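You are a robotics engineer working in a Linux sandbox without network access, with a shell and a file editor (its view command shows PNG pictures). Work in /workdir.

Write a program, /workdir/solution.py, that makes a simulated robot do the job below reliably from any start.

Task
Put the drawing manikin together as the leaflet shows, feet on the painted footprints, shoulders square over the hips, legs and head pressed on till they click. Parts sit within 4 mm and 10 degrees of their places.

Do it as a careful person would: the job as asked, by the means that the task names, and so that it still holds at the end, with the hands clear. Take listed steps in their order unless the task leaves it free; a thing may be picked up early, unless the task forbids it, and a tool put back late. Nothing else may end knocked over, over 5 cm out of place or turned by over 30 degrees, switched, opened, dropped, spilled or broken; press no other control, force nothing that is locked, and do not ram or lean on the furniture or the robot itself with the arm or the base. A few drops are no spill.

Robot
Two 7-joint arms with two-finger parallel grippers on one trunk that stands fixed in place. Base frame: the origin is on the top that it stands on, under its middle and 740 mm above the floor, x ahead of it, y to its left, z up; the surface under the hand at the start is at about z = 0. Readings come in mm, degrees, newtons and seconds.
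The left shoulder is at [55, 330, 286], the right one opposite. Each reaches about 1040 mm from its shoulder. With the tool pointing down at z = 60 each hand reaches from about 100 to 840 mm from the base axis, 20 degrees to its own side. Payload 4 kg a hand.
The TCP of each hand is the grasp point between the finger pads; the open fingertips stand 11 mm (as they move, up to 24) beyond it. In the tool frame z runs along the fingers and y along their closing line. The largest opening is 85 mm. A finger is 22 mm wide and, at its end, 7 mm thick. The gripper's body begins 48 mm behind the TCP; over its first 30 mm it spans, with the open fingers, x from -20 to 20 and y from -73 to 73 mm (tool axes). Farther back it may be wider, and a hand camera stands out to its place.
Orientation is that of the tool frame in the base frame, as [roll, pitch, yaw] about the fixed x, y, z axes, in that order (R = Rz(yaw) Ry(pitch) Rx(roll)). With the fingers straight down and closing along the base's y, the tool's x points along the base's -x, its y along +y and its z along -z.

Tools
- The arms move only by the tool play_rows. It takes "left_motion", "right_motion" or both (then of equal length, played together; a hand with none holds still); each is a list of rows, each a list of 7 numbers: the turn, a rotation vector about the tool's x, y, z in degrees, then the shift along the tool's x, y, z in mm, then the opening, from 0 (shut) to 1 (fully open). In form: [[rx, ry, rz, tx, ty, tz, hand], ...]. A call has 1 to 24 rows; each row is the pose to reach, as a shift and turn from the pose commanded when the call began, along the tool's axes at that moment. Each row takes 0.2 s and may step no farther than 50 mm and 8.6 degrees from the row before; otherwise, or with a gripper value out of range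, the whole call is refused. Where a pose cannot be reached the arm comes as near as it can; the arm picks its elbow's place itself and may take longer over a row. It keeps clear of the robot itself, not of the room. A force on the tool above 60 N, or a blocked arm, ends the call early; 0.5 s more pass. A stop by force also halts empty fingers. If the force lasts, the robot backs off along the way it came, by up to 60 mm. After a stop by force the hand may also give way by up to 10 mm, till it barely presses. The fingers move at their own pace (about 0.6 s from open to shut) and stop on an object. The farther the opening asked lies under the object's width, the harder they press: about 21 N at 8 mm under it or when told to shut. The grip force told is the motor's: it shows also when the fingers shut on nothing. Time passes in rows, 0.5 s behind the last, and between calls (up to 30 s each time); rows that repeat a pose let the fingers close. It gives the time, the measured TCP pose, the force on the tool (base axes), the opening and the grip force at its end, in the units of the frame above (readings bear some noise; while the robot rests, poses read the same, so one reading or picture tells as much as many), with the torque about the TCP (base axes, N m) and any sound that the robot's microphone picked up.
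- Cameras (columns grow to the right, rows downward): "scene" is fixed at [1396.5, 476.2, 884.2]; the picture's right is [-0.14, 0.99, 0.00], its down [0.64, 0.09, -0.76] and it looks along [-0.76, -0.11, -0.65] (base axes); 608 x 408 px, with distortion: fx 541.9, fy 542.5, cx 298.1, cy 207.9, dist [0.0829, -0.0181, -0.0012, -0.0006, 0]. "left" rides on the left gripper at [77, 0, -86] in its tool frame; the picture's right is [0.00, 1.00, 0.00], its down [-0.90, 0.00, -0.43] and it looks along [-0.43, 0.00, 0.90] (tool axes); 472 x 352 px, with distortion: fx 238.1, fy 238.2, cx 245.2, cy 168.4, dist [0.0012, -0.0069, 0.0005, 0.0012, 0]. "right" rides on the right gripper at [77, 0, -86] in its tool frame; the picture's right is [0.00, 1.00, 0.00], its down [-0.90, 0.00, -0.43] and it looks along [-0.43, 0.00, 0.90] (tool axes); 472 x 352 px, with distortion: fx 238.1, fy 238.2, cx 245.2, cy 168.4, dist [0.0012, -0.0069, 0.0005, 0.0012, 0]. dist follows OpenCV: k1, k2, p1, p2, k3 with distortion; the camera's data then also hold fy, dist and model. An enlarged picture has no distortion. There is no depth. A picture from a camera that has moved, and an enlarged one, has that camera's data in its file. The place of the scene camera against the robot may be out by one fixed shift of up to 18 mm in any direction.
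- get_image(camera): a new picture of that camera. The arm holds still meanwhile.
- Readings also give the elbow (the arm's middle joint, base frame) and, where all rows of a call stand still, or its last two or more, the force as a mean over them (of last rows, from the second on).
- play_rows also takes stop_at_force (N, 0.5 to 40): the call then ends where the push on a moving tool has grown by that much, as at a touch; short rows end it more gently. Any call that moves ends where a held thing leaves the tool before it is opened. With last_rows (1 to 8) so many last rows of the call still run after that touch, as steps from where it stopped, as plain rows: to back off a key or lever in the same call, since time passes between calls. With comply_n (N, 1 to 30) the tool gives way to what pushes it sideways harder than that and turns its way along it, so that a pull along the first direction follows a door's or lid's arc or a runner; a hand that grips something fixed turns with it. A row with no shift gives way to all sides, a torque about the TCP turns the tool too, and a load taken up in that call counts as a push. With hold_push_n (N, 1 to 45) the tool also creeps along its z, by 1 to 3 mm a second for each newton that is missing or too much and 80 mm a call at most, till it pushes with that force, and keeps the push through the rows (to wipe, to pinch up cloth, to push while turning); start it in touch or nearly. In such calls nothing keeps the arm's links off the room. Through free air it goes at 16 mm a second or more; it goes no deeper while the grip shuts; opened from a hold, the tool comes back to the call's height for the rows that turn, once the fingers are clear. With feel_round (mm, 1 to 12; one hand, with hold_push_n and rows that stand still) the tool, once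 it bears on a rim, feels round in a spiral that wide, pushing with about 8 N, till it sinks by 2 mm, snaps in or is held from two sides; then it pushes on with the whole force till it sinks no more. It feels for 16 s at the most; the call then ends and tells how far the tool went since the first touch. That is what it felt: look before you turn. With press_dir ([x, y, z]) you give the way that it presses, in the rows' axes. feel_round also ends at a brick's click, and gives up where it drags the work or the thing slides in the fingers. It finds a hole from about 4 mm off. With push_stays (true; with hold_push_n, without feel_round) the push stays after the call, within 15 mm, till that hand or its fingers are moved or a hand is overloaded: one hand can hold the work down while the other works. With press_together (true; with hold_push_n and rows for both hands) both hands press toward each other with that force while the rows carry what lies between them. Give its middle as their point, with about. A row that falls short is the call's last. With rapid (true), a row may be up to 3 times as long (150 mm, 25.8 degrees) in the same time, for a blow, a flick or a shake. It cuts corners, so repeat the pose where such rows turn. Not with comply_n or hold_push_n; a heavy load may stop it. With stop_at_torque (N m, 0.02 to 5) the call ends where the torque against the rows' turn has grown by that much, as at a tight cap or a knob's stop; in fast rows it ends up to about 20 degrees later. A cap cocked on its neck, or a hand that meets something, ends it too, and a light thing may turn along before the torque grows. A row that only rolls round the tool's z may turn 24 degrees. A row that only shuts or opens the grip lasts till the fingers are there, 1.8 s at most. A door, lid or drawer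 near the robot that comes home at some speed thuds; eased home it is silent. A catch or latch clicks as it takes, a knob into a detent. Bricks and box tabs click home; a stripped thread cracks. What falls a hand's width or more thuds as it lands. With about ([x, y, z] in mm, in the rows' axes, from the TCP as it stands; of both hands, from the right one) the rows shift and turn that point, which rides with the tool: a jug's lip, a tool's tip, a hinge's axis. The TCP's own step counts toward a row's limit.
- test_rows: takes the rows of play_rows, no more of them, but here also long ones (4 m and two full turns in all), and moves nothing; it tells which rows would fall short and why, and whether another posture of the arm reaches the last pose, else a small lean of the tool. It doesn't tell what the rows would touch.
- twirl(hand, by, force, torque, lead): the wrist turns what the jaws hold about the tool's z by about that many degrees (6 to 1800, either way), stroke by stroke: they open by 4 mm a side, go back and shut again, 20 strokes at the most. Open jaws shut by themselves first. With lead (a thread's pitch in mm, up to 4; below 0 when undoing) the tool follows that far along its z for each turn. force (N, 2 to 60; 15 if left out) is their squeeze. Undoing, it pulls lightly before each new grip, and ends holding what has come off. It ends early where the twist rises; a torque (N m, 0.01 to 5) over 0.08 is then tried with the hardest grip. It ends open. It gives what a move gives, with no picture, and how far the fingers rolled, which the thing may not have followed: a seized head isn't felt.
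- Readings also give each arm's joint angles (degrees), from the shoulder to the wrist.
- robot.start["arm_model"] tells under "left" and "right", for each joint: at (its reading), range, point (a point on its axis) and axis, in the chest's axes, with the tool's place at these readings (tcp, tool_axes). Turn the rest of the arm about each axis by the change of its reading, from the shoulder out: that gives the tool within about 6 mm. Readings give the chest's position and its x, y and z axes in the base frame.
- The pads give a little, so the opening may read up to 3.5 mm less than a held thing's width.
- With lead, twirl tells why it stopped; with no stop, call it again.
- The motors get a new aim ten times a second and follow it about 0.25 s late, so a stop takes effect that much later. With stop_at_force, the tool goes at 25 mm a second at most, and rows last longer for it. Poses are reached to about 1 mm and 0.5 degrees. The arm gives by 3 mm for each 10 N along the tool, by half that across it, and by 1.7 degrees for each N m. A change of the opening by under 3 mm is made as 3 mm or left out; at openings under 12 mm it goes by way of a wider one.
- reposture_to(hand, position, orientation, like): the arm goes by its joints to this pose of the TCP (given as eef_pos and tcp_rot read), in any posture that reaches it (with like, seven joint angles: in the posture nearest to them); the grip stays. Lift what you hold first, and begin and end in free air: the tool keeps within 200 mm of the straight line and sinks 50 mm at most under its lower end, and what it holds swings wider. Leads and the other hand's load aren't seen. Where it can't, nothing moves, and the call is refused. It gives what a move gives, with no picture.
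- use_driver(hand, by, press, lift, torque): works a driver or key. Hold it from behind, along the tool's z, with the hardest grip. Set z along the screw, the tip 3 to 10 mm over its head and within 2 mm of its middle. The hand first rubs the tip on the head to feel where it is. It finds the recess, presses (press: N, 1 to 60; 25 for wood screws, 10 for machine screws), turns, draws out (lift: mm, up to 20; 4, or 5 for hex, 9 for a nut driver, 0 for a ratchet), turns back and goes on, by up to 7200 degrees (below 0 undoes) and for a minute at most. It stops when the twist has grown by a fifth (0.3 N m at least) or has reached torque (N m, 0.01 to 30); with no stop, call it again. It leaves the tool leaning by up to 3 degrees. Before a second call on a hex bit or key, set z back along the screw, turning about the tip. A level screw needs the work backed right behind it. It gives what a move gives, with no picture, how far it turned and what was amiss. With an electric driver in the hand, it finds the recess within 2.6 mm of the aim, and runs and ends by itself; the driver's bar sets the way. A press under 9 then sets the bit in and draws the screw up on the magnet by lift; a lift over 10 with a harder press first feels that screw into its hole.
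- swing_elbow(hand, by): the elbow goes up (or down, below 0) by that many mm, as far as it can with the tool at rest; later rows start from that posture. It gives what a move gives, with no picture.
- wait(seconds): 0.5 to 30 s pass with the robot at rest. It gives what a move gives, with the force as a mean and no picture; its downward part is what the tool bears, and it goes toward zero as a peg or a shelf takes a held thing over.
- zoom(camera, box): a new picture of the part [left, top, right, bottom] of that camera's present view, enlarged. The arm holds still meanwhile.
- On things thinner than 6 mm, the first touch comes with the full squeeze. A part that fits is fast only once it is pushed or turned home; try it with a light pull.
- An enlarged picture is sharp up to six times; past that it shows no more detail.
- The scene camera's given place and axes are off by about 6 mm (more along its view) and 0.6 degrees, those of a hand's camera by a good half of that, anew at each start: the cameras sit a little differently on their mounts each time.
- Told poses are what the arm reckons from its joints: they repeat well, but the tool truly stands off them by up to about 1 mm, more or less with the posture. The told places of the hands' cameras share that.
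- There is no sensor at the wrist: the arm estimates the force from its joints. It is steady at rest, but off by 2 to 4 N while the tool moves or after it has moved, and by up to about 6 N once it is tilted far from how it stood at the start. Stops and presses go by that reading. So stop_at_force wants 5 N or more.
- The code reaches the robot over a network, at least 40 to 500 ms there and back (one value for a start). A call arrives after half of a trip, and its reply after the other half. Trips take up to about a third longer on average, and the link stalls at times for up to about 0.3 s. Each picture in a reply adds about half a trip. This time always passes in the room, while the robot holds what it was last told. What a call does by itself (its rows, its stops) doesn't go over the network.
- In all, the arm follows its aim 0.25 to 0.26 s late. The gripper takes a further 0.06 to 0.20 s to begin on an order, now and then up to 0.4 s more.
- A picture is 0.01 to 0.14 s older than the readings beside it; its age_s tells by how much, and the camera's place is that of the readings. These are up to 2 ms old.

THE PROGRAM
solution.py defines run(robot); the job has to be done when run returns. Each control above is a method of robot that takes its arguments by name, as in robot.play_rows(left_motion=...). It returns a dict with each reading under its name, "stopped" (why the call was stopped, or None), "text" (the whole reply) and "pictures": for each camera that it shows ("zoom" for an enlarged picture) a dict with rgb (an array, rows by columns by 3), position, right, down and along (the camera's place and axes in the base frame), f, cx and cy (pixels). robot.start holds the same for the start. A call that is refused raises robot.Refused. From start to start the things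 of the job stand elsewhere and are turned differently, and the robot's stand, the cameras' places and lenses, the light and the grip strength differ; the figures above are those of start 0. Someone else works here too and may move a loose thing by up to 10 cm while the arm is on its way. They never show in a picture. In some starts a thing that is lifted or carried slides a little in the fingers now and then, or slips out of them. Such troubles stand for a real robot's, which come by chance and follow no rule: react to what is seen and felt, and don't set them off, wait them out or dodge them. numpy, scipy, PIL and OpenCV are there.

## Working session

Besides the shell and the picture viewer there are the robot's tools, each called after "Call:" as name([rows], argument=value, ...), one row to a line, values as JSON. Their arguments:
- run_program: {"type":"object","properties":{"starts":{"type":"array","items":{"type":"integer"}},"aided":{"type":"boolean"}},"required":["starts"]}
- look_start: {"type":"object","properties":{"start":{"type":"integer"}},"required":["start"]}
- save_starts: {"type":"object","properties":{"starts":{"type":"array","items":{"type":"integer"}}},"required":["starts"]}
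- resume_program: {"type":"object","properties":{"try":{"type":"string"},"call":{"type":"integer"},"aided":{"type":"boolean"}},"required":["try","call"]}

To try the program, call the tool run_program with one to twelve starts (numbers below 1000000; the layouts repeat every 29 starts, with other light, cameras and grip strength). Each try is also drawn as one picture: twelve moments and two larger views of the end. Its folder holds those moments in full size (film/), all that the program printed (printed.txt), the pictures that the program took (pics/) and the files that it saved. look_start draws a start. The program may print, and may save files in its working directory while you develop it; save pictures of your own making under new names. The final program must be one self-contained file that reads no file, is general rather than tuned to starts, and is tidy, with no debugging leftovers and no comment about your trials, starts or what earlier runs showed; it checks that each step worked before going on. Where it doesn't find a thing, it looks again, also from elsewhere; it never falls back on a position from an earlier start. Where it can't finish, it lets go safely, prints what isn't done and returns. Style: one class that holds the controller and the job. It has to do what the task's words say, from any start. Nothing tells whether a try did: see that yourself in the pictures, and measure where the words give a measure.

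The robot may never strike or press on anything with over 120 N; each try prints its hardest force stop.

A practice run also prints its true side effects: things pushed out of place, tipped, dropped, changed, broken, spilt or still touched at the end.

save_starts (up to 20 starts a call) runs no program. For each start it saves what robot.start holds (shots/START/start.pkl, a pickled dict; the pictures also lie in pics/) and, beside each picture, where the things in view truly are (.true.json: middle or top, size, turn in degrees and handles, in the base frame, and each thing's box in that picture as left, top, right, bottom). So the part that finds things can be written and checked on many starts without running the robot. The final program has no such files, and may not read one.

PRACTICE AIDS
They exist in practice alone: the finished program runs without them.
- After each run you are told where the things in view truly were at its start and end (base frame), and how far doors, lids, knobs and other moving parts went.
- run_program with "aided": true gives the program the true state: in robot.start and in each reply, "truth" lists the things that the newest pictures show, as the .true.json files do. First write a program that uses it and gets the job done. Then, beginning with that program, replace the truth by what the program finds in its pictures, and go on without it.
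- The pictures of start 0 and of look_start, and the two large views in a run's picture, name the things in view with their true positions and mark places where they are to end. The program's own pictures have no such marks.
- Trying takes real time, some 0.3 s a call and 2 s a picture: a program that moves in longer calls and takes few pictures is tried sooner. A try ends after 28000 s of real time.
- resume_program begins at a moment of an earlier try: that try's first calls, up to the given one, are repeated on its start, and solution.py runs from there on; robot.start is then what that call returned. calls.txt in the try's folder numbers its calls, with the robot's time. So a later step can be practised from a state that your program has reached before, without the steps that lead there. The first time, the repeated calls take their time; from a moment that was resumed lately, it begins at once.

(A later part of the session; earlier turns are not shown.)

View /tmp/a.png

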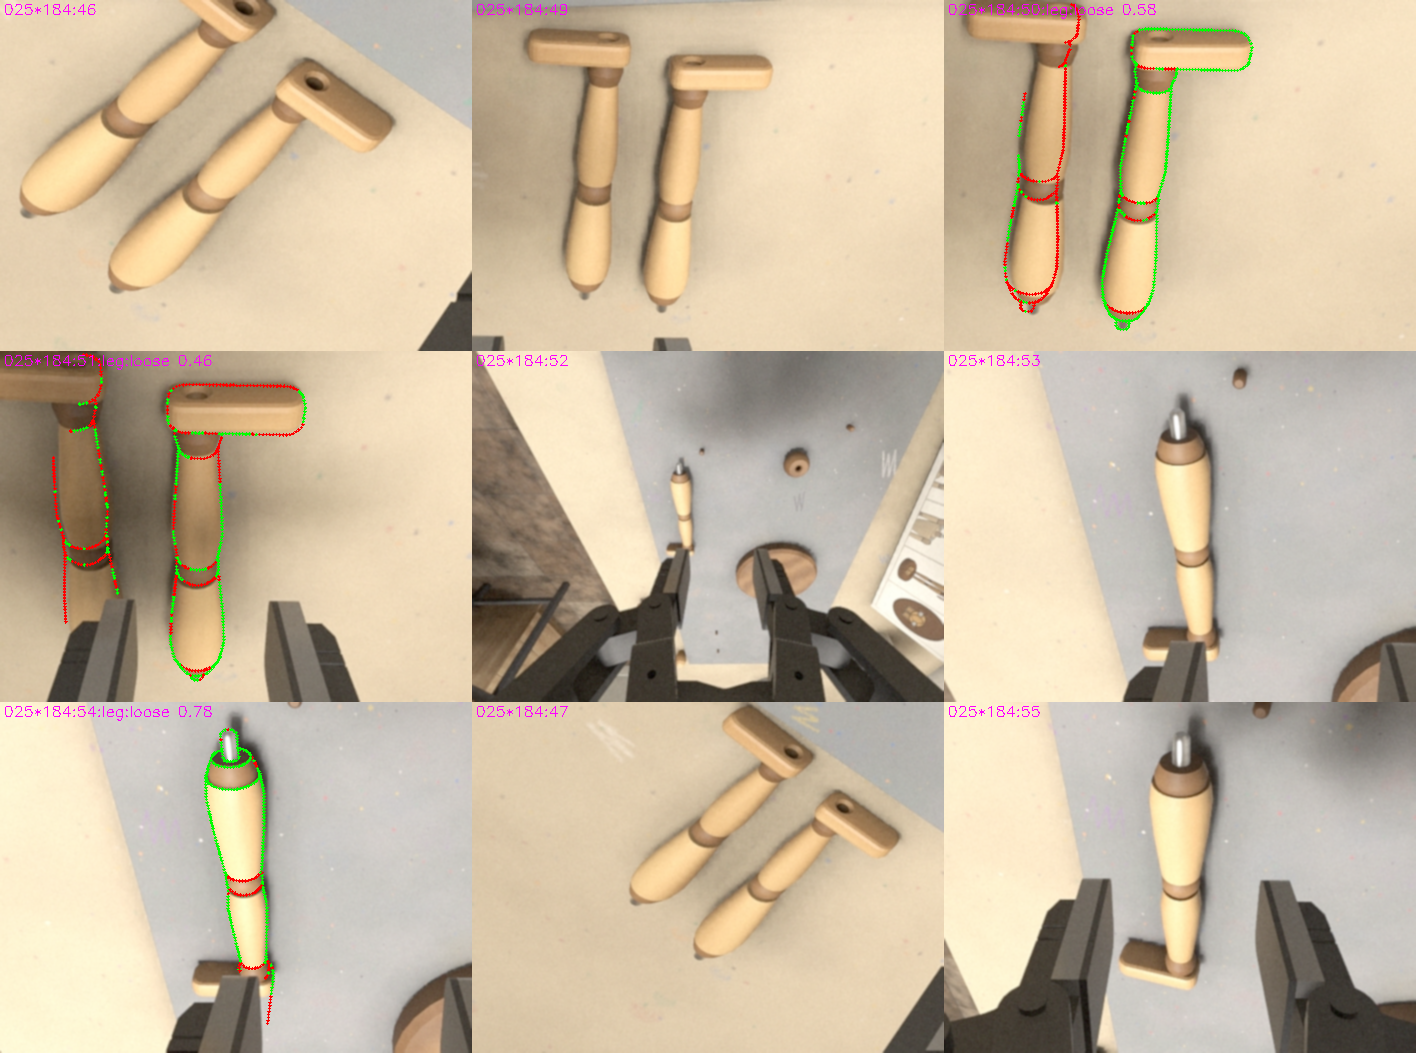

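```bash
cd /workdir; grep -n "Trying\|=====\|stopped in\|Giving\|The mani" runs/025_start185/detail.txt | cut -c1-190 | grep -v "stop_at_force" | sed -n 1,100p
```

```text
35:===== grip leg 2 None 0.2
36:===== grip leg 2 ('cost', 46, 'width', 22.7, 'at', array([  0. ,   0. , 119.1]), 'z', array([ 0., -0., -1.]), 'y', array([ 0., -1.,  0.]), 'tilt', 0) 4.7
41:===== grip leg 2 ('cost', 34, 'width', 22.7, 'at', array([  0. ,   0. , 119.1]), 'z', array([ 0., -0., -1.]), 'y', array([ 0., -1.,  0.]), 'tilt', 0) 2.3
61:===== grip leg 1 None 0.2
62:===== grip leg 96 ('cost', 348, 'width', 17.5, 'at', array([  0.2, -17.7,  43.3]), 'z', array([-0. ,  1. ,  0.3]), 'y', array([-1., -0., -0.]), 'tilt', 15) 1.8
90:===== grip leg 1 None 0.4
91:===== grip leg 96 ('cost', 261, 'width', 17.5, 'at', array([  0. , -17.7,  43.3]), 'z', array([-0. ,  1. ,  0.3]), 'y', array([-1., -0., -0.]), 'tilt', 16) 3.1
104:===== grip leg 1 ('cost', 341, 'width', 17.5, 'at', array([  5.4, -20.2,  55.4]), 'z', array([-0.2,  0.8, -0.5]), 'y', array([-1. , -0.3,  0. ]), 'tilt', 33) 0.9
115:===== grip leg 1 ('cost', 326, 'width', 17.5, 'at', array([  5.3, -20.2,  55.4]), 'z', array([-0.2,  0.8, -0.5]), 'y', array([-1. , -0.3,  0. ]), 'tilt', 31) 0.5
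121:Trying again: the arm finds no way there.
129:===== grip leg 1 ('cost', 102, 'width', 22.7, 'at', array([  0. ,   0. , 119.1]), 'z', array([-0., -0., -1.]), 'y', array([-0.5, -0.9,  0. ]), 'tilt', 0) 2.4
130:Trying again: the arm finds no way there.
131:===== grip leg 1 ('cost', 265, 'width', 17.5, 'at', array([ 8.2, -4.7, 57.4]), 'z', array([-0.6,  0.4, -0.7]), 'y', array([-0.5, -0.9,  0. ]), 'tilt', 45) 5.8
137:===== grip leg 1 ('cost', 259, 'width', 17.5, 'at', array([ 8.2, -4.7, 57.4]), 'z', array([-0.6,  0.4, -0.7]), 'y', array([-0.5, -0.9,  0. ]), 'tilt', 45) 4.2
143:Trying again: the arm finds no way there.
150:===== grip leg 1 ('cost', 93, 'width', 22.7, 'at', array([  0. ,   0. , 119.1]), 'z', array([-0., -0., -1.]), 'y', array([-0.5, -0.9,  0. ]), 'tilt', 0) 3.5
151:Trying again: the arm finds no way there.
152:===== grip leg 1 ('cost', 198, 'width', 22.7, 'at', array([  9.5,  -2.5, 127. ]), 'z', array([-0.5,  0.1, -0.9]), 'y', array([-0.3, -1. ,  0. ]), 'tilt', 30) 8.3
153:Trying again: the arm finds no way there.
154:===== grip leg 1 ('cost', 255, 'width', 22.7, 'at', array([  6.4,  -0. , 116.4]), 'z', array([-0.7,  0. , -0.7]), 'y', array([0., 1., 0.]), 'tilt', 45) 5.6
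165:===== grip leg 1 ('cost', 224, 'width', 22.7, 'at', array([  6.4,  -0. , 116.4]), 'z', array([-0.7,  0. , -0.7]), 'y', array([0., 1., 0.]), 'tilt', 45) 5.8
175:Trying again: the arm finds no way there.
184:===== grip leg 1 ('cost', 83, 'width', 22.7, 'at', array([ -0. ,  -0. , 119.1]), 'z', array([ 0.,  0., -1.]), 'y', array([0., 1., 0.]), 'tilt', 0) 4.1
191:===== grip leg 1 ('cost', 71, 'width', 22.7, 'at', array([ -0. ,  -0. , 119.1]), 'z', array([ 0.,  0., -1.]), 'y', array([0., 1., 0.]), 'tilt', 0) 2.7
197:Trying again: the arm finds no way there.
202:===== grip leg 1 ('cost', 76, 'width', 22.7, 'at', array([  0. ,  -0. , 119.1]), 'z', array([-0.,  0., -1.]), 'y', array([-0.5,  0.9,  0. ]), 'tilt', 0) 2.7
208:===== grip leg 1 ('cost', 72, 'width', 22.7, 'at', array([  0. ,  -0. , 119.1]), 'z', array([-0.,  0., -1.]), 'y', array([-0.5,  0.9,  0. ]), 'tilt', 0) 5.2
244:===== grip hips 2 ('cost', 42, 'width', 32, 'at', array([-0. , -0. , 25.4]), 'z', array([ 0.,  0., -1.]), 'y', array([0., 1., 0.]), 'tilt', 0) 0.4
250:===== grip hips 2 ('cost', 32, 'width', 32, 'at', array([-0. , -0. , 25.4]), 'z', array([ 0.,  0., -1.]), 'y', array([0., 1., 0.]), 'tilt', 0) 0.3
272:===== grip ball 48 ('cost', 138, 'width', 27.5, 'at', array([-4.6,  0. , 27.2]), 'z', array([ 0.3, -0. , -1. ]), 'y', array([-0., -1.,  0.]), 'tilt', 15) 1.0
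273:Trying again: the arm finds no way there.
274:===== grip ball 48 ('cost', 137, 'width', 27.5, 'at', array([-4.5,  7.7, 25.4]), 'z', array([ 0.2, -0.4, -0.9]), 'y', array([-0.9, -0.5,  0. ]), 'tilt', 30) 3.0
282:===== grip ball 48 ('cost', 125, 'width', 27.5, 'at', array([-4.5,  7.7, 25.4]), 'z', array([ 0.2, -0.4, -0.9]), 'y', array([-0.9, -0.5,  0. ]), 'tilt', 30) 2.6
301:===== grip chest 2 ('cost', 34, 'width', 33.8, 'at', array([-0. , -0. , 48.3]), 'z', array([ 0.,  0., -1.]), 'y', array([0., 1., 0.]), 'tilt', 0) 0.7
308:===== grip chest 2 ('cost', 27, 'width', 33.8, 'at', array([-0. , -0. , 48.3]), 'z', array([ 0.,  0., -1.]), 'y', array([0., 1., 0.]), 'tilt', 0) 0.3
327:===== grip arm 2 ('cost', 103, 'width', 18.8, 'at', array([20.5, -0. , 14.3]), 'z', array([ 0.,  0., -1.]), 'y', array([0., 1., 0.]), 'tilt', 3) 3.3
335:===== grip arm 2 ('cost', 76, 'width', 18.8, 'at', array([24.5, -0. ,  5.3]), 'z', array([ 0.,  0., -1.]), 'y', array([0., 1., 0.]), 'tilt', 2) 2.2
353: 740.8 play r 2 {'hold_push_n': 11, 'feel_round': 4} [ 398.  -314.8  259.6] q [-118  -30  -89  107  -30   76   -9] F [0.1 0.5 3.3] w 18.4 44.1 ['the right tool went since the first touch
358:===== grip arm 1 ('cost', 71, 'width', 18.8, 'at', array([20.5,  0. , 15.8]), 'z', array([ 0., -0., -1.]), 'y', array([ 0., -1.,  0.]), 'tilt', 3) 2.3
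365:===== grip arm 1 ('cost', 52, 'width', 18.8, 'at', array([20.5,  0. , 14.3]), 'z', array([ 0., -0., -1.]), 'y', array([ 0., -1.,  0.]), 'tilt', 3) 2.0
387:===== grip neck 72 ('cost', 43, 'width', 15, 'at', array([ 0. ,  0. , 25.9]), 'z', array([-0., -0., -1.]), 'y', array([-0.7, -0.7,  0. ]), 'tilt', 0) 1.9
392:===== grip neck 72 ('cost', 39, 'width', 15, 'at', array([ 0. ,  0. , 25.9]), 'z', array([-0., -0., -1.]), 'y', array([-0.7, -0.7,  0. ]), 'tilt', 0) 1.7
411:===== grip head 12 ('cost', 60, 'width', 27, 'at', array([ 1.1, -2. , 27.5]), 'z', array([-0.1,  0.2, -1. ]), 'y', array([-0.9, -0.5,  0. ]), 'tilt', 15) 2.4
417:===== grip head 12 ('cost', 53, 'width', 27, 'at', array([ 1.1, -2. , 27.5]), 'z', array([-0.1,  0.2, -1. ]), 'y', array([-0.9, -0.5,  0. ]), 'tilt', 15) 1.2
440:The manikin is put together.
```

```bash
cd /workdir; grep -n "Trying\|=====\|stopped\|Giving\|The mani" runs/025_start186/detail.txt | cut -c1-230 | grep -v "stop_at_force" | sed -n 1,100p; cat runs/025_start186/printed.txt | tail -20 | cut -c1-250
```

```text
31:===== grip leg 2 None 0.2
32:===== grip leg 2 ('cost', 22, 'width', 22.7, 'at', array([ -0. ,   0. , 119.1]), 'z', array([ 0., -0., -1.]), 'y', array([ 1. , -0.3,  0. ]), 'tilt', 0) 2.1
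37:===== grip leg 2 ('cost', 20, 'width', 22.7, 'at', array([ -0. ,   0. , 119.1]), 'z', array([ 0., -0., -1.]), 'y', array([ 1. , -0.3,  0. ]), 'tilt', 0) 1.4
57:===== grip leg 1 None 0.1
58:===== grip leg 96 ('cost', 348, 'width', 22.7, 'at', array([ -0.1, -14. , 101.9]), 'z', array([0. , 0.9, 0.5]), 'y', array([-1.,  0., -0.]), 'tilt', 32) 1.8
73:===== grip leg 1 None 0.1
74:===== grip leg 96 ('cost', 257, 'width', 22.7, 'at', array([ -0. , -14. , 101.9]), 'z', array([0. , 0.9, 0.5]), 'y', array([-1.,  0., -0.]), 'tilt', 31) 1.3
84:===== grip leg 1 ('cost', 316, 'width', 17.5, 'at', array([  4.7, -17.6,  60.6]), 'z', array([-0.2,  0.7, -0.7]), 'y', array([-1. , -0.3,  0. ]), 'tilt', 46) 1.7
92:===== grip leg 1 ('cost', 304, 'width', 17.5, 'at', array([  5.7, -20.1,  55.4]), 'z', array([-0.2,  0.8, -0.5]), 'y', array([-1. , -0.3,  0. ]), 'tilt', 30) 0.6
117: 248.8 play r 2 {'hold_push_n': 11, 'feel_round': 4} [ 427.3 -322.3   84.5] q [-132  -70 -131   82   -1   83   53] F [-2.8  1.9  4.7] w 17.2 26.3 ['the right tool went since the first touch: [-3.4, -1.9, -14.4]', 'stopped in r
123:===== grip hips 2 ('cost', 209, 'width', 32, 'at', array([ 8.8,  0. , 18.8]), 'z', array([-0.7, -0. , -0.7]), 'y', array([ 0., -1.,  0.]), 'tilt', 28) 3.0
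140:===== grip hips 2 ('cost', 126, 'width', 32, 'at', array([10.9,  0. , 20.9]), 'z', array([-0.7, -0. , -0.7]), 'y', array([ 0., -1.,  0.]), 'tilt', 30) 0.5
159:===== grip ball 48 ('cost', 40, 'width', 27.5, 'at', array([-0. , -0. , 25.8]), 'z', array([ 0.,  0., -1.]), 'y', array([0.9, 0.5, 0. ]), 'tilt', 0) 2.6
164:===== grip ball 48 ('cost', 30, 'width', 27.5, 'at', array([-0. , -0. , 25.8]), 'z', array([ 0.,  0., -1.]), 'y', array([0.9, 0.5, 0. ]), 'tilt', 0) 2.2
183:===== grip chest 2 ('cost', 31, 'width', 33.8, 'at', array([ 0. ,  0. , 48.3]), 'z', array([ 0., -0., -1.]), 'y', array([ 0., -1.,  0.]), 'tilt', 0) 0.4
191:===== grip chest 2 ('cost', 19, 'width', 33.8, 'at', array([ 0. ,  0. , 48.3]), 'z', array([ 0., -0., -1.]), 'y', array([ 0., -1.,  0.]), 'tilt', 0) 0.2
193: 374.3 play r 2  [ 464.8 -531.1  128.7] q [110 -53 107 102  55  69 122] F [-2.3  1.   1.8] w 48.4 0.1 ['the right upper arm leant on something, up to 65 N', 'hardest press of base, trunk or arm so far: 65 N', 'stops so far: 1'
216:===== grip arm 2 ('cost', 104, 'width', 18.8, 'at', array([20.5,  0. , 14.3]), 'z', array([ 0., -0., -1.]), 'y', array([ 0., -1.,  0.]), 'tilt', 3) 4.8
227:===== grip arm 2 ('cost', 45, 'width', 18.8, 'at', array([20.5,  0. ,  5.3]), 'z', array([ 0., -0., -1.]), 'y', array([ 0., -1.,  0.]), 'tilt', 4) 1.5
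254:===== grip arm 1 ('cost', 66, 'width', 18.8, 'at', array([20.5, -0. , 14.3]), 'z', array([ 0.,  0., -1.]), 'y', array([0., 1., 0.]), 'tilt', 3) 2.0
260:===== grip arm 1 ('cost', 81, 'width', 18.8, 'at', array([24.5, -0. , 12.3]), 'z', array([ 0.,  0., -1.]), 'y', array([0., 1., 0.]), 'tilt', 3) 4.1
281:===== grip neck 72 ('cost', 44, 'width', 15, 'at', array([-0. , -0. , 25.9]), 'z', array([ 0.,  0., -1.]), 'y', array([0.9, 0.5, 0. ]), 'tilt', 0) 1.3
288:===== grip neck 72 ('cost', 39, 'width', 15, 'at', array([-0. , -0. , 25.9]), 'z', array([ 0.,  0., -1.]), 'y', array([0.9, 0.5, 0. ]), 'tilt', 0) 2.7
311:===== grip head 12 ('cost', 211, 'width', 27, 'at', array([-6.6,  3.8, 23.4]), 'z', array([ 0.7, -0.4, -0.5]), 'y', array([-0.5, -0.9,  0. ]), 'tilt', 60) 2.8
326:===== grip head 12 ('cost', 170, 'width', 27, 'at', array([-6.6,  3.8, 23.4]), 'z', array([ 0.7, -0.4, -0.5]), 'y', array([-0.5, -0.9,  0. ]), 'tilt', 60) 0.9
332:Trying again: the arm finds no way there.
333:Trying again: the arm finds no way there.
334:Trying again: the arm finds no way there.
335:Trying again: there is no place to set the head down.
336:Trying again: there is no place to set the head down.
361:===== grip head 12 ('cost', 102, 'width', 27, 'at', array([ 1.7, -2.9, 31.4]), 'z', array([-0.1,  0.2, -1. ]), 'y', array([-0.9, -0.5,  0. ]), 'tilt', 15) 3.4
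370:===== grip head 12 ('cost', 81, 'width', 27, 'at', array([ 1.1, -2. , 27.5]), 'z', array([-0.1,  0.2, -1. ]), 'y', array([-0.9, -0.5,  0. ]), 'tilt', 15) 3.4
390:The manikin is put together.
Trying again: the arm finds no way there.
Trying again: the arm finds no way there.
Trying again: the arm finds no way there.
Trying again: there is no place to set the head down.
Trying again: there is no place to set the head down.
The manikin is put together.
clock 798.6
```

```bash
cd /workdir; sed -n 183,197p runs/025_start186/detail.txt | cut -c1-330; echo; sed -n 326,362p runs/025_start186/detail.txt | cut -c1-170; echo; sed -n 112,131p runs/025_start185/detail.txt | cut -c1-170;  sed -n 191,222p runs/025_start185/detail.txt | cut -c1-170
```

```text
===== grip chest 2 ('cost', 31, 'width', 33.8, 'at', array([ 0. ,  0. , 48.3]), 'z', array([ 0., -0., -1.]), 'y', array([ 0., -1.,  0.]), 'tilt', 0) 0.4
 364.1 play r 3  [ 430.6 -349.5  309.5] q [124 -53  68  97  49 102 141] F [-1.6  0.1 -0.2] w 34.3 0.1 
 366.5 repo r 0  [ 489.5 -501.9  250.1] q [114 -45 100  88  44  84 127] F [-0.9 -0.6  0.9] w 34.3 0.0 
 368.2 play r 5  [ 490.8 -501.2  142.2] q [116 -52 107  99  53  71 120] F [-1.3 -0.8  2.9] w 34.3 0.1 
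 369.6 play r 2  [ 490.8 -501.2  142.4] q [116 -52 107  99  53  71 120] F [-1.3 -0.9  2.8] w 48.4 0.0 
       identify 77 [-155.  141.   49.] ['chest'] -> ('chest', array([-154.6,  142. ,   36.7]), [-0.0, 0.0, 1.0], 1.85) 0.3
       identify 78 [-216.   82.   20.] [] -> None 0.4
       fit confirm 79 ['chest'] [ 0.  -0.  -0.1] [-0.  0.  0.] 0.83
===== grip chest 2 ('cost', 19, 'width', 33.8, 'at', array([ 0. ,  0. , 48.3]), 'z', array([ 0., -0., -1.]), 'y', array([ 0., -1.,  0.]), 'tilt', 0) 0.2
 373.1 play r 3  [ 464.8 -532.   128.4] q [110 -53 107 102  55  70 123] F [-1.2  1.4  2.5] w 48.4 0.0 ['the right upper arm leant on something, up to 42 N', 'hardest press of base, trunk or arm so far: 42 N']
 374.3 play r 2  [ 464.8 -531.1  128.7] q [110 -53 107 102  55  69 122] F [-2.3  1.   1.8] w 48.4 0.1 ['the right upper arm leant on something, up to 65 N', 'hardest press of base, trunk or arm so far: 65 N', 'stops so far: 1', 'stopped in row 2 (right hand): the arm was blocked (upper arm on something outside); the commanded po
 375.2 play r 1  [ 465.1 -531.   128.7] q [110 -53 107 102  55  69 123] F [-2.3  1.1  2. ] w 48.4 0.0 ['the right upper arm leant on something, up to 13 N', 'hardest press of base, trunk or arm so far: 65 N', 'stops so far: 1']
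 377.9 repo r 0  [ 461.8 -537.5  127.9] q [120 -39 133 102  35  55 141] F [-0.2  2.1  0.3] w 48.4 0.1 ['the right upper arm leant on something, up to 15 N', 'hardest press of base, trunk or arm so far: 65 N', 'stops so far: 1']
       fit confirm 80 ['chest'] [-0.1  0.3  0.5] [-0.   0.1 -0.3] 0.83
 382.1 play r 15 {'stop_at_force': 9} [ 461.4 -537.    58.3] q [123 -45 138 106  42  46 135] F [-1.3 -0.3  0.5] w 48.4 0.2 ['hardest press of base, trunk or arm so far: 65 N', 'stops so far: 1']

===== grip head 12 ('cost', 170, 'width', 27, 'at', array([-6.6,  3.8, 23.4]), 'z', array([ 0.7, -0.4, -0.5]), 'y', array([-0.5, -0.9,  0. ]), 'tilt', 60) 0.9
 623.8 play r 2  [ 112.  -202.    68.7] q [ -33  -59 -144  130    4   50 -145] F [-0.5 -0.1  1.7] w 41.1 0.1 ['hardest press of base, trunk or arm so far: 65 N', 'stops s
       fit confirm 115 ['head'] [-0.1 -0.  -0.1] [0.  0.  1.1] 0.97
 628.0 play r 15 {'stop_at_force': 9} [ 165.3 -231.7   34.3] q [ -38  -68 -145  138    4   31 -144] F [-1.4 -1.6  1.3] w 41.1 0.1 ['hardest press of base, trunk or arm so
 629.1 play r 1  [ 164.4 -230.5   34.4] q [ -38  -68 -145  138    4   31 -144] F [-1.2 -1.5  0.5] w 26.8 25.9 ['hardest press of base, trunk or arm so far: 65 N', 'stops 
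 630.8 play r 5  [ 164.3 -231.3   69.6] q [ -36  -62 -141  139    7   35 -143] F [ 0.  -0.6 -0.6] w 26.8 26.0 ['hardest press of base, trunk or arm so far: 65 N', 'stops 
Trying again: the arm finds no way there.
Trying again: the arm finds no way there.
Trying again: the arm finds no way there.
Trying again: there is no place to set the head down.
Trying again: there is no place to set the head down.
 662.3 play r 4  [ 158.4 -228.7   69.4] q [ -36  -61 -142  138    6   37 -143] F [ 1.1 -0.9  0.7] w 26.8 26.2 ['hardest press of base, trunk or arm so far: 65 N', 'stops 
 665.4 repo r 0  [ -26.  -224.    89.6] q [ -28  -57 -144  114  -14   78 -150] F [0.  0.9 0.8] w 26.8 25.7 ['hardest press of base, trunk or arm so far: 65 N', 'stops so 
 667.5 repo r 0  [-136.8   -3.6   83.5] q [ -36  -55 -133   87  -28   82 -154] F [-1.8  1.3  0.7] w 26.8 26.0 ['hardest press of base, trunk or arm so far: 65 N', 'stops 
 669.6 repo r 0  [-200.2  201.8  205.5] q [ -42  -53 -120   60  -44   88 -157] F [-2.1  0.8  0.7] w 26.8 25.7 ['hardest press of base, trunk or arm so far: 65 N', 'stops 
 683.0 repo r 0  [-133.6  201.2  209.3] q [ -46  -47 -128   67  -30   79 -113] F [-2.1 -0.5  0. ] w 26.8 25.7 ['hardest press of base, trunk or arm so far: 65 N', 'stops 
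 694.3 play r 3  [-133.4  200.7  250.1] q [ -47  -45 -128   62  -29   85 -114] F [-0.8 -1.5 -0.5] w 26.8 25.9 ['hardest press of base, trunk or arm so far: 65 N', 'stops 
 696.5 repo r 0  [-218.4   71.9  212.7] q [ -45  -36 -158   76  -11   79 -129] F [-1.5  0.4  0.7] w 26.8 25.5 ['hardest press of base, trunk or arm so far: 65 N', 'stops 
 699.5 repo r 0  [-204.   -86.6  104.3] q [ -27  -26 -155  119  -18   38 -122] F [-1.9  1.1  1.5] w 26.8 25.5 ['hardest press of base, trunk or arm so far: 65 N', 'stops 
 701.8 repo r 0  [-209.  -286.5   57.7] q [   4  -26 -156  137  -30   21 -114] F [-2.7 -0.9  0.9] w 26.8 26.0 ['hardest press of base, trunk or arm so far: 65 N', 'stops 
 704.4 repo r 0  [ -94.1 -160.7  102.8] q [   2  -27 -116  136  -30   40 -137] F [-1.  -0.3 -0.3] w 26.8 26.1 ['hardest press of base, trunk or arm so far: 65 N', 'stops 
 707.3 repo r 0  [   3.3 -127.1  177.4] q [   1  -31  -71  135  -34   61 -154] F [-1.5  0.4 -0.2] w 26.8 25.7 ['hardest press of base, trunk or arm so far: 65 N', 'stops 
 710.3 repo r 0  [  43.7 -139.2  233.5] q [  12  -30  -50  131  -25   68 -115] F [-2.4 -0.4  1. ] w 26.8 26.1 ['hardest press of base, trunk or arm so far: 65 N', 'stops 
 713.0 repo r 0  [  91.3 -171.1  279.6] q [ 25 -27 -29 127 -14  75 -78] F [-2.2  0.   0.9] w 26.8 25.5 ['hardest press of base, trunk or arm so far: 65 N', 'stops so far:
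 715.8 repo r 0  [ 140.6 -219.6  310. ] q [ 38 -25  -8 123  -3  81 -41] F [-2.3  0.6  0.7] w 26.8 25.9 ['hardest press of base, trunk or arm so far: 65 N', 'stops so far:
 719.0 repo r 0  [ 164.3 -243.6  319.3] q [ 48 -26   4 122   2  82   6] F [-3.4  0.2  0.3] w 26.8 25.6 ['hardest press of base, trunk or arm so far: 65 N', 'stops so far:
 722.3 repo r 0  [ 186.9 -269.2  324.5] q [ 56 -27  16 121   7  84  52] F [-0.6 -0.5 -0.1] w 26.8 26.2 ['hardest press of base, trunk or arm so far: 65 N', 'stops so far:
 725.6 repo r 0  [ 209.5 -295.4  323.8] q [ 62 -27  25 120  12  85 100] F [-1.6  0.6  0.2] w 26.8 25.9 ['hardest press of base, trunk or arm so far: 65 N', 'stops so far:
 728.3 repo r 0  [ 306.3 -270.5  423.2] q [ 88 -36  66  98  -3  90 101] F [-1.3 -2.6  1.4] w 26.8 26.4 ['hardest press of base, trunk or arm so far: 65 N', 'stops so far:
 730.8 repo r 0  [ 462.3 -313.3  443.6] q [112 -45 103  75 -16  95 101] F [-0.9 -1.3  1.1] w 26.8 25.5 ['hardest press of base, trunk or arm so far: 65 N', 'stops so far:
 733.4 repo r 0  [ 607.3 -349.8  369.3] q [135 -51 140  53 -28  99 102] F [-0.4 -0.6  0. ] w 26.8 25.7 ['hardest press of base, trunk or arm so far: 65 N', 'stops so far:
 736.1 play r 10  [ 607.4 -348.8   61.8] q [135 -74 147  66 -21  76 126] F [-1.2 -0.7  0.5] w 26.8 26.2 ['hardest press of base, trunk or arm so far: 65 N', 'stops so far
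 739.4 play r 11 {'stop_at_force': 6} [ 607.5 -350.4   34.1] q [135 -77 146  65 -19  74 127] F [-0.8 -1.5  1.9] w 26.8 25.7 ['hardest press of base, trunk or arm so far: 
 740.5 play r 1  [ 607.5 -350.4   34. ] q [135 -77 146  65 -19  74 127] F [-0.7 -1.3  1.2] w 34.1 0.1 ['hardest press of base, trunk or arm so far: 65 N', 'stops so far: 
 742.0 play r 4  [ 607.3 -398.4   62.1] q [133 -76 146  59 -18  82 126] F [-1.3 -0.4  1.8] w 34.1 0.0 ['hardest press of base, trunk or arm so far: 65 N', 'stops so far: 
===== grip head 12 ('cost', 102, 'width', 27, 'at', array([ 1.7, -2.9, 31.4]), 'z', array([-0.1,  0.2, -1. ]), 'y', array([-0.9, -0.5,  0. ]), 'tilt', 15) 3.4
 753.6 play r 10  [ 608.2 -397.6  369.6] q [134 -55 140  44 -26 106 102] F [-0.3 -1.5  0.4] w 34.1 0.1 ['hardest press of base, trunk or arm so far: 65 N', 'stops so far:

 223.0 play r 2  [ 536.5 -483.6  188.7] q [ 169  -59 -158   42   -9  112 -134] F [ 0.4 -1.6  0.5] w 31.7 0.1 
       identify 55 [-180.   81.   23.] ['leg'] -> ('leg', array([-179.9,   78.7,   22.2]), [-0.01, -1.0, 0.03], 1.78) 3.7
       fit confirm 56 ['leg'] [ 0.  -0.  -0.1] [-0.  -0.5 -0.1] 0.92
===== grip leg 1 ('cost', 326, 'width', 17.5, 'at', array([  5.3, -20.2,  55.4]), 'z', array([-0.2,  0.8, -0.5]), 'y', array([-1. , -0.3,  0. ]), 'tilt', 31) 0.5
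 228.3 play r 4  [ 546.4 -523.9   99.5] q [ 165  -67 -159   41  -10  104 -132] F [-0.1 -1.3  1.2] w 31.7 0.0 
       fit confirm 57 ['leg'] [ 0.1  0.  -0.2] [-0.6 -0.1  0.1] 0.91
 232.1 play r 15 {'stop_at_force': 9} [ 511.3 -517.7   40.7] q [ 167  -65 -159   57  -10   90 -131] F [ 0.1 -1.9  1.2] w 31.7 0.1 
 233.3 play r 1  [ 511.3 -517.7   40.7] q [ 167  -65 -159   57  -10   90 -131] F [ 0.1 -2.4  1.9] w 17.3 44.3 
 234.9 play r 5  [ 511.7 -517.5   75.6] q [ 167  -62 -159   57   -9   93 -131] F [ 0.1 -0.2 -0.3] w 17.3 43.6 
Trying again: the arm finds no way there.
 249.1 play r 4  [ 512.  -517.1  151.3] q [ 166  -57 -159   53   -8  102 -131] F [ 0.5 -2.   0.4] w 17.3 43.8 
 251.6 repo r 0  [ 545.7 -404.1  260.5] q [ 164  -44 -156   62  -38  105  -98] F [ 0.3 -2.3 -0.9] w 17.3 43.3 
 254.0 repo r 0  [ 571.8 -330.9  440.4] q [ 159  -30 -158   72  -65  107  -68] F [ 0.  -0.1 -0.5] w 17.3 43.9 
 256.8 play r 11  [ 571.4 -330.3   92.6] q [ 159  -58 -160   92  -70   86  -26] F [-0.7 -1.5  0.1] w 17.3 44.1 
 259.3 play r 10 {'stop_at_force': 6} [ 572.2 -330.9   65.6] q [ 159  -61 -160   92  -72   85  -23] F [-2.  -0.4  4. ] w 17.3 44.1 
 260.7 play r 1  [ 572.2 -331.    65.5] q [ 158  -62 -160   92  -72   85  -23] F [-0.8  0.2  0.3] w 24.8 0.1 
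 262.1 play r 4  [ 559.8 -377.3   91.5] q [ 154  -60 -159   89  -68   90  -24] F [-1.1 -1.   0. ] w 24.8 0.0 
===== grip leg 1 ('cost', 102, 'width', 22.7, 'at', array([  0. ,   0. , 119.1]), 'z', array([-0., -0., -1.]), 'y', array([-0.5, -0.9,  0. ]), 'tilt', 0) 2.4
Trying again: the arm finds no way there.
===== grip leg 1 ('cost', 265, 'width', 17.5, 'at', array([ 8.2, -4.7, 57.4]), 'z', array([-0.6,  0.4, -0.7]), 'y', array([-0.5, -0.9,  0. ]), 'tilt', 45) 5.8
===== grip leg 1 ('cost', 71, 'width', 22.7, 'at', array([ -0. ,  -0. , 119.1]), 'z', array([ 0.,  0., -1.]), 'y', array([0., 1., 0.]), 'tilt', 0) 2.7
 452.5 play r 3  [ 522.5 -509.9  200. ] q [ 169  -32 -158   86  -13   65   96] F [ 1.5 -2.5  0.7] w 37.3 0.1 
       fit confirm 71 ['leg'] [-0.   0.  -0.1] [ 0.  -0.   0.1] 0.8
 456.4 play r 15 {'stop_at_force': 9} [ 522.9 -509.9  129.4] q [ 169  -37 -160   91  -15   55   98] F [ 0.7 -1.3  2.6] w 37.3 0.1 
 457.4 play r 1  [ 522.9 -510.   129.3] q [ 169  -37 -160   91  -15   55   98] F [ 0.3 -1.3  3. ] w 22.3 43.8 
 458.9 play r 5  [ 522.1 -510.3  164.4] q [ 169  -34 -159   88  -14   60   97] F [ 1.8 -2.1 -0.6] w 22.3 43.9 
Trying again: the arm finds no way there.
 470.5 play r 2  [ 523.3 -510.4  156.9] q [ 169  -35 -159   88  -14   59   96] F [ 1.8 -2.6  1.3] w 22.3 43.7 
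 473.5 play r 11 {'stop_at_force': 6} [ 523.7 -510.4  129.5] q [ 169  -37 -160   90  -15   55   97] F [-0.1 -0.8  3.1] w 22.3 43.9 ["stopped in row 11 (right hand): the f
 474.5 play r 1  [ 523.7 -510.4  129.3] q [ 169  -37 -160   90  -15   55   97] F [ 0.2 -0.7  2.4] w 29.2 0.1 
 475.9 play r 4  [ 523.7 -510.3  184.9] q [ 169  -33 -159   86  -13   64   95] F [ 1.5 -1.6 -0.8] w 29.2 0.1 
===== grip leg 1 ('cost', 76, 'width', 22.7, 'at', array([  0. ,  -0. , 119.1]), 'z', array([-0.,  0., -1.]), 'y', array([-0.5,  0.9,  0. ]), 'tilt', 0) 2.7
 479.9 play r 5  [ 478.  -510.7  213.6] q [ 164  -26 -165   92   -7   64  123] F [ 2.3 -2.1  0.6] w 29.2 0.0 
 481.1 play r 2  [ 478.1 -510.8  213.6] q [ 164  -26 -165   92   -7   64  123] F [ 2.4 -2.1  0.7] w 36.4 0.0 
       identify 73 [-180.   80.   78.] ['leg'] -> ('leg', array([-179.9,   78.9,   78.3]), [-0.0, 0.0, 1.0], 1.69) 0.1
       identify 74 [-198.  -69.   20.] [] -> None 0.2
       fit confirm 75 ['leg'] [0.  0.1 0.2] [ 0.  -0.   0.1] 0.81
===== grip leg 1 ('cost', 72, 'width', 22.7, 'at', array([  0. ,  -0. , 119.1]), 'z', array([-0.,  0., -1.]), 'y', array([-0.5,  0.9,  0. ]), 'tilt', 0) 5.2
 485.8 play r 3  [ 523.1 -510.3  200. ] q [ 165  -31 -166   85   -8   64  121] F [-0.8 -1.4  1.1] w 36.4 0.0 
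       fit confirm 76 ['leg'] [-0.2  0.3  1. ] [-0.1 -0.  -0.2] 0.74
 489.8 play r 14 {'stop_at_force': 9} [ 523.8 -509.5  130. ] q [ 164  -36 -167   91  -10   54  122] F [ 2.1 -0.7  1. ] w 36.4 0.1 
 491.0 play r 1  [ 523.7 -509.5  129.9] q [ 164  -36 -167   91  -10   54  122] F [ 2.3 -0.6  1.2] w 22.3 44.3 
 492.6 play r 5  [ 523.6 -509.4  165.3] q [ 164  -33 -166   88   -9   59  122] F [ 2.2 -1.6 -0.2] w 22.3 43.3 
 505.4 play r 3  [ 523.6 -509.4  213.6] q [ 164  -30 -166   84   -8   67  120] F [ 1.2 -1.9  0.9] w 22.3 43.2 
 508.6 repo r 0  [ 531.9 -852.9  330.8] q [ 163  -32 -144   86   13   19  101] F [ 2.  -0.9 -0.1] w 22.3 44.1 
 511.8 repo r 0  [ 521.  -945.5  520.9] q [ 161  -35 -121   89   37  -29   79] F [ 0.1 -1.4 -3. ] w 22.3 43.9 
 516.4 repo r 0  [ 879.5 -535.4  444. ] q [ 168  -59 -110   46   54  -79   60] F [ 0.4  0.5 -1. ] w 22.3 43.8 
 518.7 repo r 0  [ 792.3 -717.3  598.2] q [169 -50 -93  50  64 -64  59] F [ 0.5 -0.2 -2.9] w 22.3 43.9 
 528.1 repo r 0  [ 745.3 -671.   700.4] q [168 -53 -59  48  40 -80  24] F [ 0.9 -0.5 -2.1] w 22.3 43.8 
 530.6 repo r 0  [ 729.1 -560.1  727.8] q [168 -55 -28  47  18 -96  -9] F [ 1.2 -1.9 -0.4] w 22.3 43.3 
 533.0 repo r 0  [ 721.4 -457.4  658.2] q [ 168  -56    3   44   -4 -111  -43] F [ 0.3  0.  -0.8] w 22.3 43.8 
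 536.2 repo r 0  [ 791.1 -416.4  777.9] q [166 -56  27  45 -17 -82   5] F [ 0.5  0.2 -2.7] w 22.3 43.6 
```

```bash
cd /workdir; cat src/10_head.py | sed -n 1,352p
```

```text
"""Puts the drawing manikin together. Lengths are in mm, angles in degrees unless noted."""
from functools import cache
from types import SimpleNamespace

import cv2
import numpy as np
from scipy.optimize import linprog
from scipy.sparse import csr_matrix
from scipy.sparse.csgraph import dijkstra
from scipy.spatial import ConvexHull, KDTree
from scipy.spatial.distance import cdist
from scipy.spatial.transform import Rotation

HANDS = ("left", "right")
UP = np.array([0.0, 0.0, 1.0])
MAX_OPENING = 85.0
PICK_PLAY, PUT_PLAY = 14.0, 6.0  # how much wider than a part the fingers open to take it and to leave it
LINK_MARGIN = 8.0  # more room for the arm's links, whose places are known less well than the hand's
SURE = 1.45  # the merit from which a part counts as recognised
SWING = 10.0  # more room for the hand while the arm changes its posture
TIGHT = 300  # the drawback of a change of posture that begins or ends close to things
JOINT_COSTS = np.array([0.3, 0.3, 0.2, 0.1, 0.15, 0.1, 0.1])
JOINT_SWEEPS = np.array([1, 2, 0.7, 1, 0.4, 0.5, 0.25])  # how much room each joint's turn takes


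def changed(thing, **fields):
    """A copy of a record with some fields set anew."""
    return SimpleNamespace(**{**vars(thing), **fields})


# ---------------------------------------------------------------- poses

def unit(v):
    v = np.asarray(v, float)
    return v / np.maximum(np.linalg.norm(v, axis=-1, keepdims=True), 1e-9)


def pose(position=(0, 0, 0), axes=None):
    """A 4x4 pose."""
    result = np.eye(4)
    result[:3, 3] = position
    if axes is not None:
        result[:3, :3] = axes
    return result


def turn(axis, degrees):
    """A 4x4 turn about 'x', 'y' or 'z'."""
    i, j = {"x": (1, 2), "y": (2, 0), "z": (0, 1)}[axis]
    c, s = np.cos(np.radians(degrees)), np.sin(np.radians(degrees))
    result = np.eye(4)
    result[i, i], result[i, j], result[j, i], result[j, j] = c, -s, s, c
    return result


def shift(x=0.0, y=0.0, z=0.0):
    return pose((x, y, z))


def motions(numbers):
    """Poses (n, 4, 4) from shifts and rotation vectors (n, 6)."""
    result = np.tile(np.eye(4), (len(numbers), 1, 1))
    result[:, :3, 3], result[:, :3, :3] = numbers[:, :3], Rotation.from_rotvec(numbers[:, 3:], degrees=True).as_matrix()
    return result


def inverse(a):
    return pose(-a[:3, :3].T @ a[:3, 3], a[:3, :3].T)


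def squared(a):
    """A pose rid of rounding errors."""
    return pose(a[:3, 3], Rotation.from_matrix(a[:3, :3]).as_matrix())


def apply(a, points):
    return np.asarray(points, float) @ a[:3, :3].T + a[:3, 3]


def heading(a):
    return float(np.degrees(np.arctan2(a[1, 0], a[0, 0])))


def angles(a):
    """Roll, pitch and yaw of a pose."""
    yaw = heading(a)
    rest = turn("z", -yaw) @ a
    return [*np.degrees(np.arctan2((-rest[1, 2], -rest[2, 0]), (rest[1, 1], rest[0, 0]))).tolist(), yaw]


def level(a):
    """A pose set flat on the table."""
    return shift(*a[:2, 3]) @ turn("z", heading(a))


def angle_between(u, v):
    return float(np.degrees(np.arccos(np.clip(unit(u) @ unit(v), -1, 1))))


def wrap(degrees, period=360.0):
    return (degrees + period / 2) % period - period / 2


def turning(a, b):
    """The angles between poses."""
    cosine = (np.sum(a[..., :3, :3] * b[..., :3, :3], (-2, -1)) - 1) / 2
    return np.degrees(np.arccos(np.clip(cosine, -1, 1)))


def apart(a, b):
    """Distance and angle between two poses."""
    return np.linalg.norm(a[:3, 3] - b[:3, 3]), turning(a, b)


def between(a, b, long_way=False, step=45.0, step_angle=8.0):
    """Poses from a (left out) to b; long_way rolls the tool the other way round."""
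    x, y, z, w = Rotation.from_matrix(a[:3, :3].T @ b[:3, :3]).as_quat()
    roll = wrap(2 * np.degrees(np.arctan2(z, w)))
    lean = Rotation.from_matrix(b[:3, :3] @ turn("z", -roll)[:3, :3] @ a[:3, :3].T).as_rotvec()
    if long_way:
        roll -= np.copysign(360, roll)
    way = b[:3, 3] - a[:3, 3]
    turning = np.hypot(roll, np.degrees(np.linalg.norm(lean)))
    count = int(max(np.linalg.norm(way) / step, turning / step_angle)) + 1
    return [pose(a[:3, 3] + way * s, Rotation.from_rotvec(lean * s).as_matrix() @ a[:3, :3]) @ turn("z", roll * s)
            for s in np.arange(1, count + 1) / count]


def block(place, half, corner=0.0):
    """An obstacle: a box about a pose, with its four edges along z rounded."""
    return SimpleNamespace(place=place, half=np.array(half, float) - (corner, corner, 0), corner=corner)


def rod(a, b, radius):
    a, b = np.asarray(a, float), np.asarray(b, float)
    axes = Rotation.align_vectors([b - a], [UP])[0].as_matrix()
    return block(pose((a + b) / 2, axes), (radius, radius, np.linalg.norm(b - a) / 2), radius)


def gaps(points, radii, blocks, far=60.0):
    """For each set of spheres (n, k, 3), its gap to each obstacle (n, blocks), capped at far."""
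    result = np.full((len(points), len(blocks)), far)
    if not len(points):
        return result
    of_spheres, of_sets = points.mean(0), points.mean(1)
    middles = np.vstack([of_spheres, of_sets])
    spread = np.r_[np.linalg.norm(points - of_spheres, axis=2).max(0) + radii,
                   (np.linalg.norm(points - of_sets[:, None], axis=2) + radii).max(1)]
    for i, b in enumerate(blocks):
        near = box_distance(middles, b) - spread < far
        spheres, sets = near[:len(radii)], near[len(radii):]
        if spheres.any() and sets.any():
            result[sets, i] = np.minimum((box_distance(points[sets][:, spheres], b) - radii[spheres]).min(1), far)
    return result


def box_distance(points, b):
    out = np.abs((points - b.place[:3, 3]) @ b.place[:3, :3]) - b.half
    return corner_distance(corner_distance(out[..., 0], out[..., 1]) - b.corner, out[..., 2])


def corner_distance(a, b):
    return np.hypot(np.maximum(a, 0), np.maximum(b, 0)) + np.minimum(np.maximum(a, b), 0)


def segment_distance(points, start, ends):
    """Distances of sets of points (n, k, 3) from the lines that run from one start to each of some ends (n, 3)."""
    points, lines = points - start, (ends - start)[:, None]
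    share = np.clip((points * lines).sum(2) / (lines * lines).sum(2), 0, 1)
    return np.linalg.norm(points - share[..., None] * lines, axis=2)


def carry(poses, points):
    """Points (k, 3) as each of some poses (n, 4, 4) places them: (n, k, 3)."""
    return points @ poses[:, :3, :3].transpose(0, 2, 1) + poses[:, None, :3, 3]


# ---------------------------------------------------------------- the robot's build

CAMERA_MOUNT = shift(77, 0, -86) @ turn("y", -25.5) @ turn("z", 90)
UPPER_ARM, FOREARM, WRIST_TO_TCP = 420.8, 314.4, 309.5


def fingertip(opening):
    """How far the fingertips stand beyond the TCP."""
    return np.sqrt(57.15 ** 2 - (opening / 2 - 5.6) ** 2) - 32.75


def hand_spheres(opening):
    """Spheres (x, y, z, radius) in the tool frame that cover the gripper, its camera and the wrist."""
    tip, side = fingertip(opening), opening / 2
    spheres = [(0, 0, -z, 43) for z in (90, 120, 150, 185, 220, 255)]
    spheres += [(55, 0, -112, 14), (84, 0, -97, 24), (-43, 0, -90, 23), (-43, 0, -110, 23)]
    for s in (-1, 1):
        spheres += [(x, s * (side + 3.6), tip - z, 3.6) for x in (-7.4, 7.4) for z in (5, 11, 18, 26, 34)]
        spheres += [(x, s * (side + 3.6), tip - 3.6, 3.6) for x in (-6, 0, 6)]
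        spheres += [(0, s * (side + 7.5), tip - z, 7.5) for z in (13, 22, 31)]
        spheres += [(x, s * (side + 15), tip - 47, 12) for x in (-8, 8)]
        spheres += [(0, s * (side + 65) / 2, (tip - 112) / 2, 19), (0, s * 54, -70, 21), (0, s * 18, -67, 22),
                    (62, s * 26, -156, 28)]
    return np.array(spheres, float)


def jaws(width, play):
    """Spheres that cover the hand both on a part and opened round it."""
    return np.vstack([hand_spheres(width), hand_spheres(width + play)])


def hand_gap(tools, spheres, blocks):
    """For each tool pose, the least gap between the hand and some obstacles."""
    return gaps(carry(tools, spheres[:, :3]), spheres[:, 3], blocks, 5.0).min(1)


def euler_zyz(axes, flipped):
    """Angles of the turns about z, y and z that give each of these matrices."""
    first = np.arctan2(axes[:, 1, 2], axes[:, 0, 2]) + flipped * np.pi
    second = np.arccos(np.clip(axes[:, 2, 2], -1, 1)) * (1 - 2 * flipped)
    third = np.arctan2(axes[:, 2, 1], -axes[:, 2, 0]) + flipped * np.pi
    return wrap(np.degrees(np.stack([first, second, third], 1)))


def read_arm(model, chest, joints):
    """The arm's joint axes and tool pose with all joints at zero, in the base frame.

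    The second joint is kept to the side that it is on: the shelf leaves the upper arm no room to pass the upright."""
    moved, points, axes = chest, [], []
    for point, axis, reading in zip(model["point"], unit(model["axis"]), model["at"]):
        points.append(apply(moved, point))
        axes.append(moved[:3, :3] @ axis)
        back = Rotation.from_rotvec(-axis * np.radians(reading)).as_matrix()
        moved = moved @ pose(point - back @ point, back)
    axes = np.array(axes)
    cross = np.array([np.cross(np.eye(3), axis) for axis in axes])
    tool = moved @ pose(model["tcp"], Rotation.from_matrix(np.array(model["tool_axes"]).T).as_matrix())
    limits = np.array(model["range"], float)
    limits[1, int(joints[1] < 0)] = 0
    return SimpleNamespace(points=np.array(points), axes=axes, cross=cross, tool=tool,
                           signs=np.sign(axes.sum(1)), limits=limits,
                           shoulder=np.array([*points[0][:2], points[1][2]]))


def forward(arm, joints):
    """Joint points (n, 7, 3), joint axes (n, 7, 3) and tool poses (n, 4, 4) for joint angles (n, 7)."""
    count, radians = len(joints), np.radians(joints)
    turned, moved = np.tile(np.eye(3), (count, 1, 1)), np.zeros((count, 3))
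    points, axes = np.empty((count, 7, 3)), np.empty((count, 7, 3))
    for i in range(7):
        points[:, i], axes[:, i] = turned @ arm.points[i] + moved, turned @ arm.axes[i]
        a = radians[:, i, None, None]
        turned = turned @ (np.eye(3) + np.sin(a) * arm.cross[i] + (1 - np.cos(a)) * (arm.cross[i] @ arm.cross[i]))
        moved = points[:, i] - turned @ arm.points[i]
    tools = np.tile(np.eye(4), (count, 1, 1))
    tools[:, :3, :3], tools[:, :3, 3] = turned @ arm.tool[:3, :3], turned @ arm.tool[:3, 3] + moved
    return points, axes, tools


def approach(arm, joints, goal, rounds=3):
    """Least joint motion toward a tool pose, as the arm itself does it; also tells the miss."""
    for i in range(rounds + 1):
        points, axes, tools = forward(arm, joints)
        spin = Rotation.from_matrix(goal[..., :3, :3] @ tools[:, :3, :3].transpose(0, 2, 1)).as_rotvec()
        miss = np.hstack([goal[..., :3, 3] - tools[:, :3, 3], 300 * spin])
        if i == rounds:
            return joints, np.linalg.norm(miss, axis=1)
        jacobian = np.concatenate([np.cross(axes, tools[:, None, :3, 3] - points), 300 * axes], 2)
        square = jacobian.transpose(0, 2, 1) @ jacobian + 25 * np.eye(6)
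        joints = joints + np.degrees(jacobian @ np.linalg.solve(square, miss[..., None]))[..., 0]


def within_reach(arm, tools):
    """Whether the wrist can get to where these tool poses need it."""
    reach = np.linalg.norm(tools[..., :3, 3] - WRIST_TO_TCP * tools[..., :3, 2] - arm.shoulder, axis=-1)
    return (reach > 250) & (reach < UPPER_ARM + FOREARM - 12)


def postures(arm, goal):
    """Joint angles that reach a tool pose, for a range of elbow places."""
    if not within_reach(arm, goal):
        return np.empty((0, 7))
    way = goal[:3, 3] - WRIST_TO_TCP * goal[:3, 2] - arm.shoulder
    reach = np.linalg.norm(way)
    along = way / reach
    above = unit(UP - along * along[2])
    swivel = np.radians(np.arange(-75, 76, 12.5))[:, None]
    foot = (UPPER_ARM ** 2 - FOREARM ** 2 + reach ** 2) / (2 * reach)
    outward = np.cos(swivel) * above + np.sin(swivel) * np.cross(along, above)
    elbow = foot * along + np.sqrt(UPPER_ARM ** 2 - foot ** 2) * outward
    upper, lower = unit(elbow), unit(way - elbow)
    hinge = unit(np.cross(upper, lower))
    upper_axes, lower_axes = (np.stack([np.cross(hinge, z), hinge, z], 2) for z in (upper, lower))
    bend = np.degrees(np.arccos((upper * lower).sum(1)))[:, None]
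    wrist = lower_axes.transpose(0, 2, 1) @ goal[:3, :3] @ arm.tool[:3, :3].T
    joints = np.vstack([np.hstack([euler_zyz(upper_axes, i), bend, euler_zyz(wrist, j)])
                        for i in (0, 1) for j in (0, 1)]) * arm.signs
    joints = joints[limit_room(arm, joints) > 0]
    if len(joints):
        joints, miss = approach(arm, joints, goal)
        joints = joints[miss < 1.5]
    return joints


def hanging_postures(arm, random):
    """A spread of postures with the tool pointing about down.

    The first ones fold the arm in an upright plane, so that the elbow fits between the wall and the shelf."""
    side = (1, np.sign(arm.limits[1].sum()), 1, 1, 1, 1, 1)
    folded = np.array([(0, lift, 0, bend, 0, 0, 0) for lift, bend in ((25.5, 123), (23.5, 128), (29, 124))]) * side
    others = random.uniform((-170, 10, -170, 40, 0, 0, -160), (170, 65, 170, 140, 0, 0, 160), (60000, 7)) * side
    for joints in (folded, others):
        _, axes, tools = forward(arm, joints)
        hinge, along = axes[:, 3] * arm.signs[3], tools[:, :3, 2]
        joints[:, 4] = np.degrees(np.arctan2(-hinge[:, 2], -np.cross(hinge, along)[:, 2])) * arm.signs[4]
        joints[:, 5] = np.degrees(np.arccos(-along[:, 2])) * arm.signs[5]
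    others[::4, 4:6] = wrap(others[::4, 4:6] * (1, -1) + (180, 0))
    others[::3, 4:6] *= random.uniform(0, 1.2, others[::3, 4:6].shape)
    folded = [(*joints[:4], twist, joints[5] * share, 0) for joints in folded
              for twist, share in ((0, 1), (0, 0.75), (165, -0.9), (-165, -0.9))]
    joints = np.vstack([swung(np.array(folded)), others])
    return joints[limit_room(arm, joints) > 5]


def swung(joints):
    """Some postures, each with the first joint at many angles."""
    return np.array([(first, *rest) for first in range(-165, 166, 15) for rest in joints[:, 1:]])


def limit_room(arm, joints):
    """How far the nearest joint is from its end."""
    return np.minimum(joints - arm.limits[:, 0], arm.limits[:, 1] - joints).min(-1)


def rough_gap(arm, joints, blocks):
    """For each posture, the least gap between some obstacles and the elbow, the wrist or the hand's middle."""
    points, _, tools = forward(arm, joints)
    middles = np.stack([points[:, 3], points[:, 5], tools[:, :3] @ (20, 0, -110, 1), tools[:, :3, 3]], 1)
    return gaps(middles, np.array([64, 60, 65, 35]), blocks, 10.0).min(1)


def link_spheres(points, axes):
    """Centres and radii of spheres along upper arm and forearm and round the rims of the elbow's drum."""
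    shoulder, elbow, wrist, hinge = points[:, 1], points[:, 3], points[:, 5], axes[:, 3]
    centres = [shoulder + (elbow - shoulder) * s + side * axes[:, 1]
               for s, wide in ((0.12, 24), (0.23, 20), (0.34, 15)) for side in (-wide, wide)]
    centres += [shoulder + (elbow - shoulder) * s for s in (0.45, 0.55, 0.66, 0.77, 0.88, 1.0)]
    centres += [elbow + (wrist - elbow) * s for s in (0.17, 0.34, 0.5, 0.67, 0.84, 1.0)]
    radii = [49] * 6 + [56, 53, 55, 57, 58, 49, 56, 53, 48, 46, 48, 50]
    along = axes[:, 2]
    across = np.cross(hinge, along)
    centres += [elbow + s * hinge + 32 * (np.cos(a) * along + np.sin(a) * across)
                for s in (-51, 51) for a in np.arange(8) * np.pi / 4]
    centres += [elbow + s * hinge for s in (-24, 24)]
    return np.stack(centres, 1), np.array(radii + [16] * 16 + [49] * 2)
```

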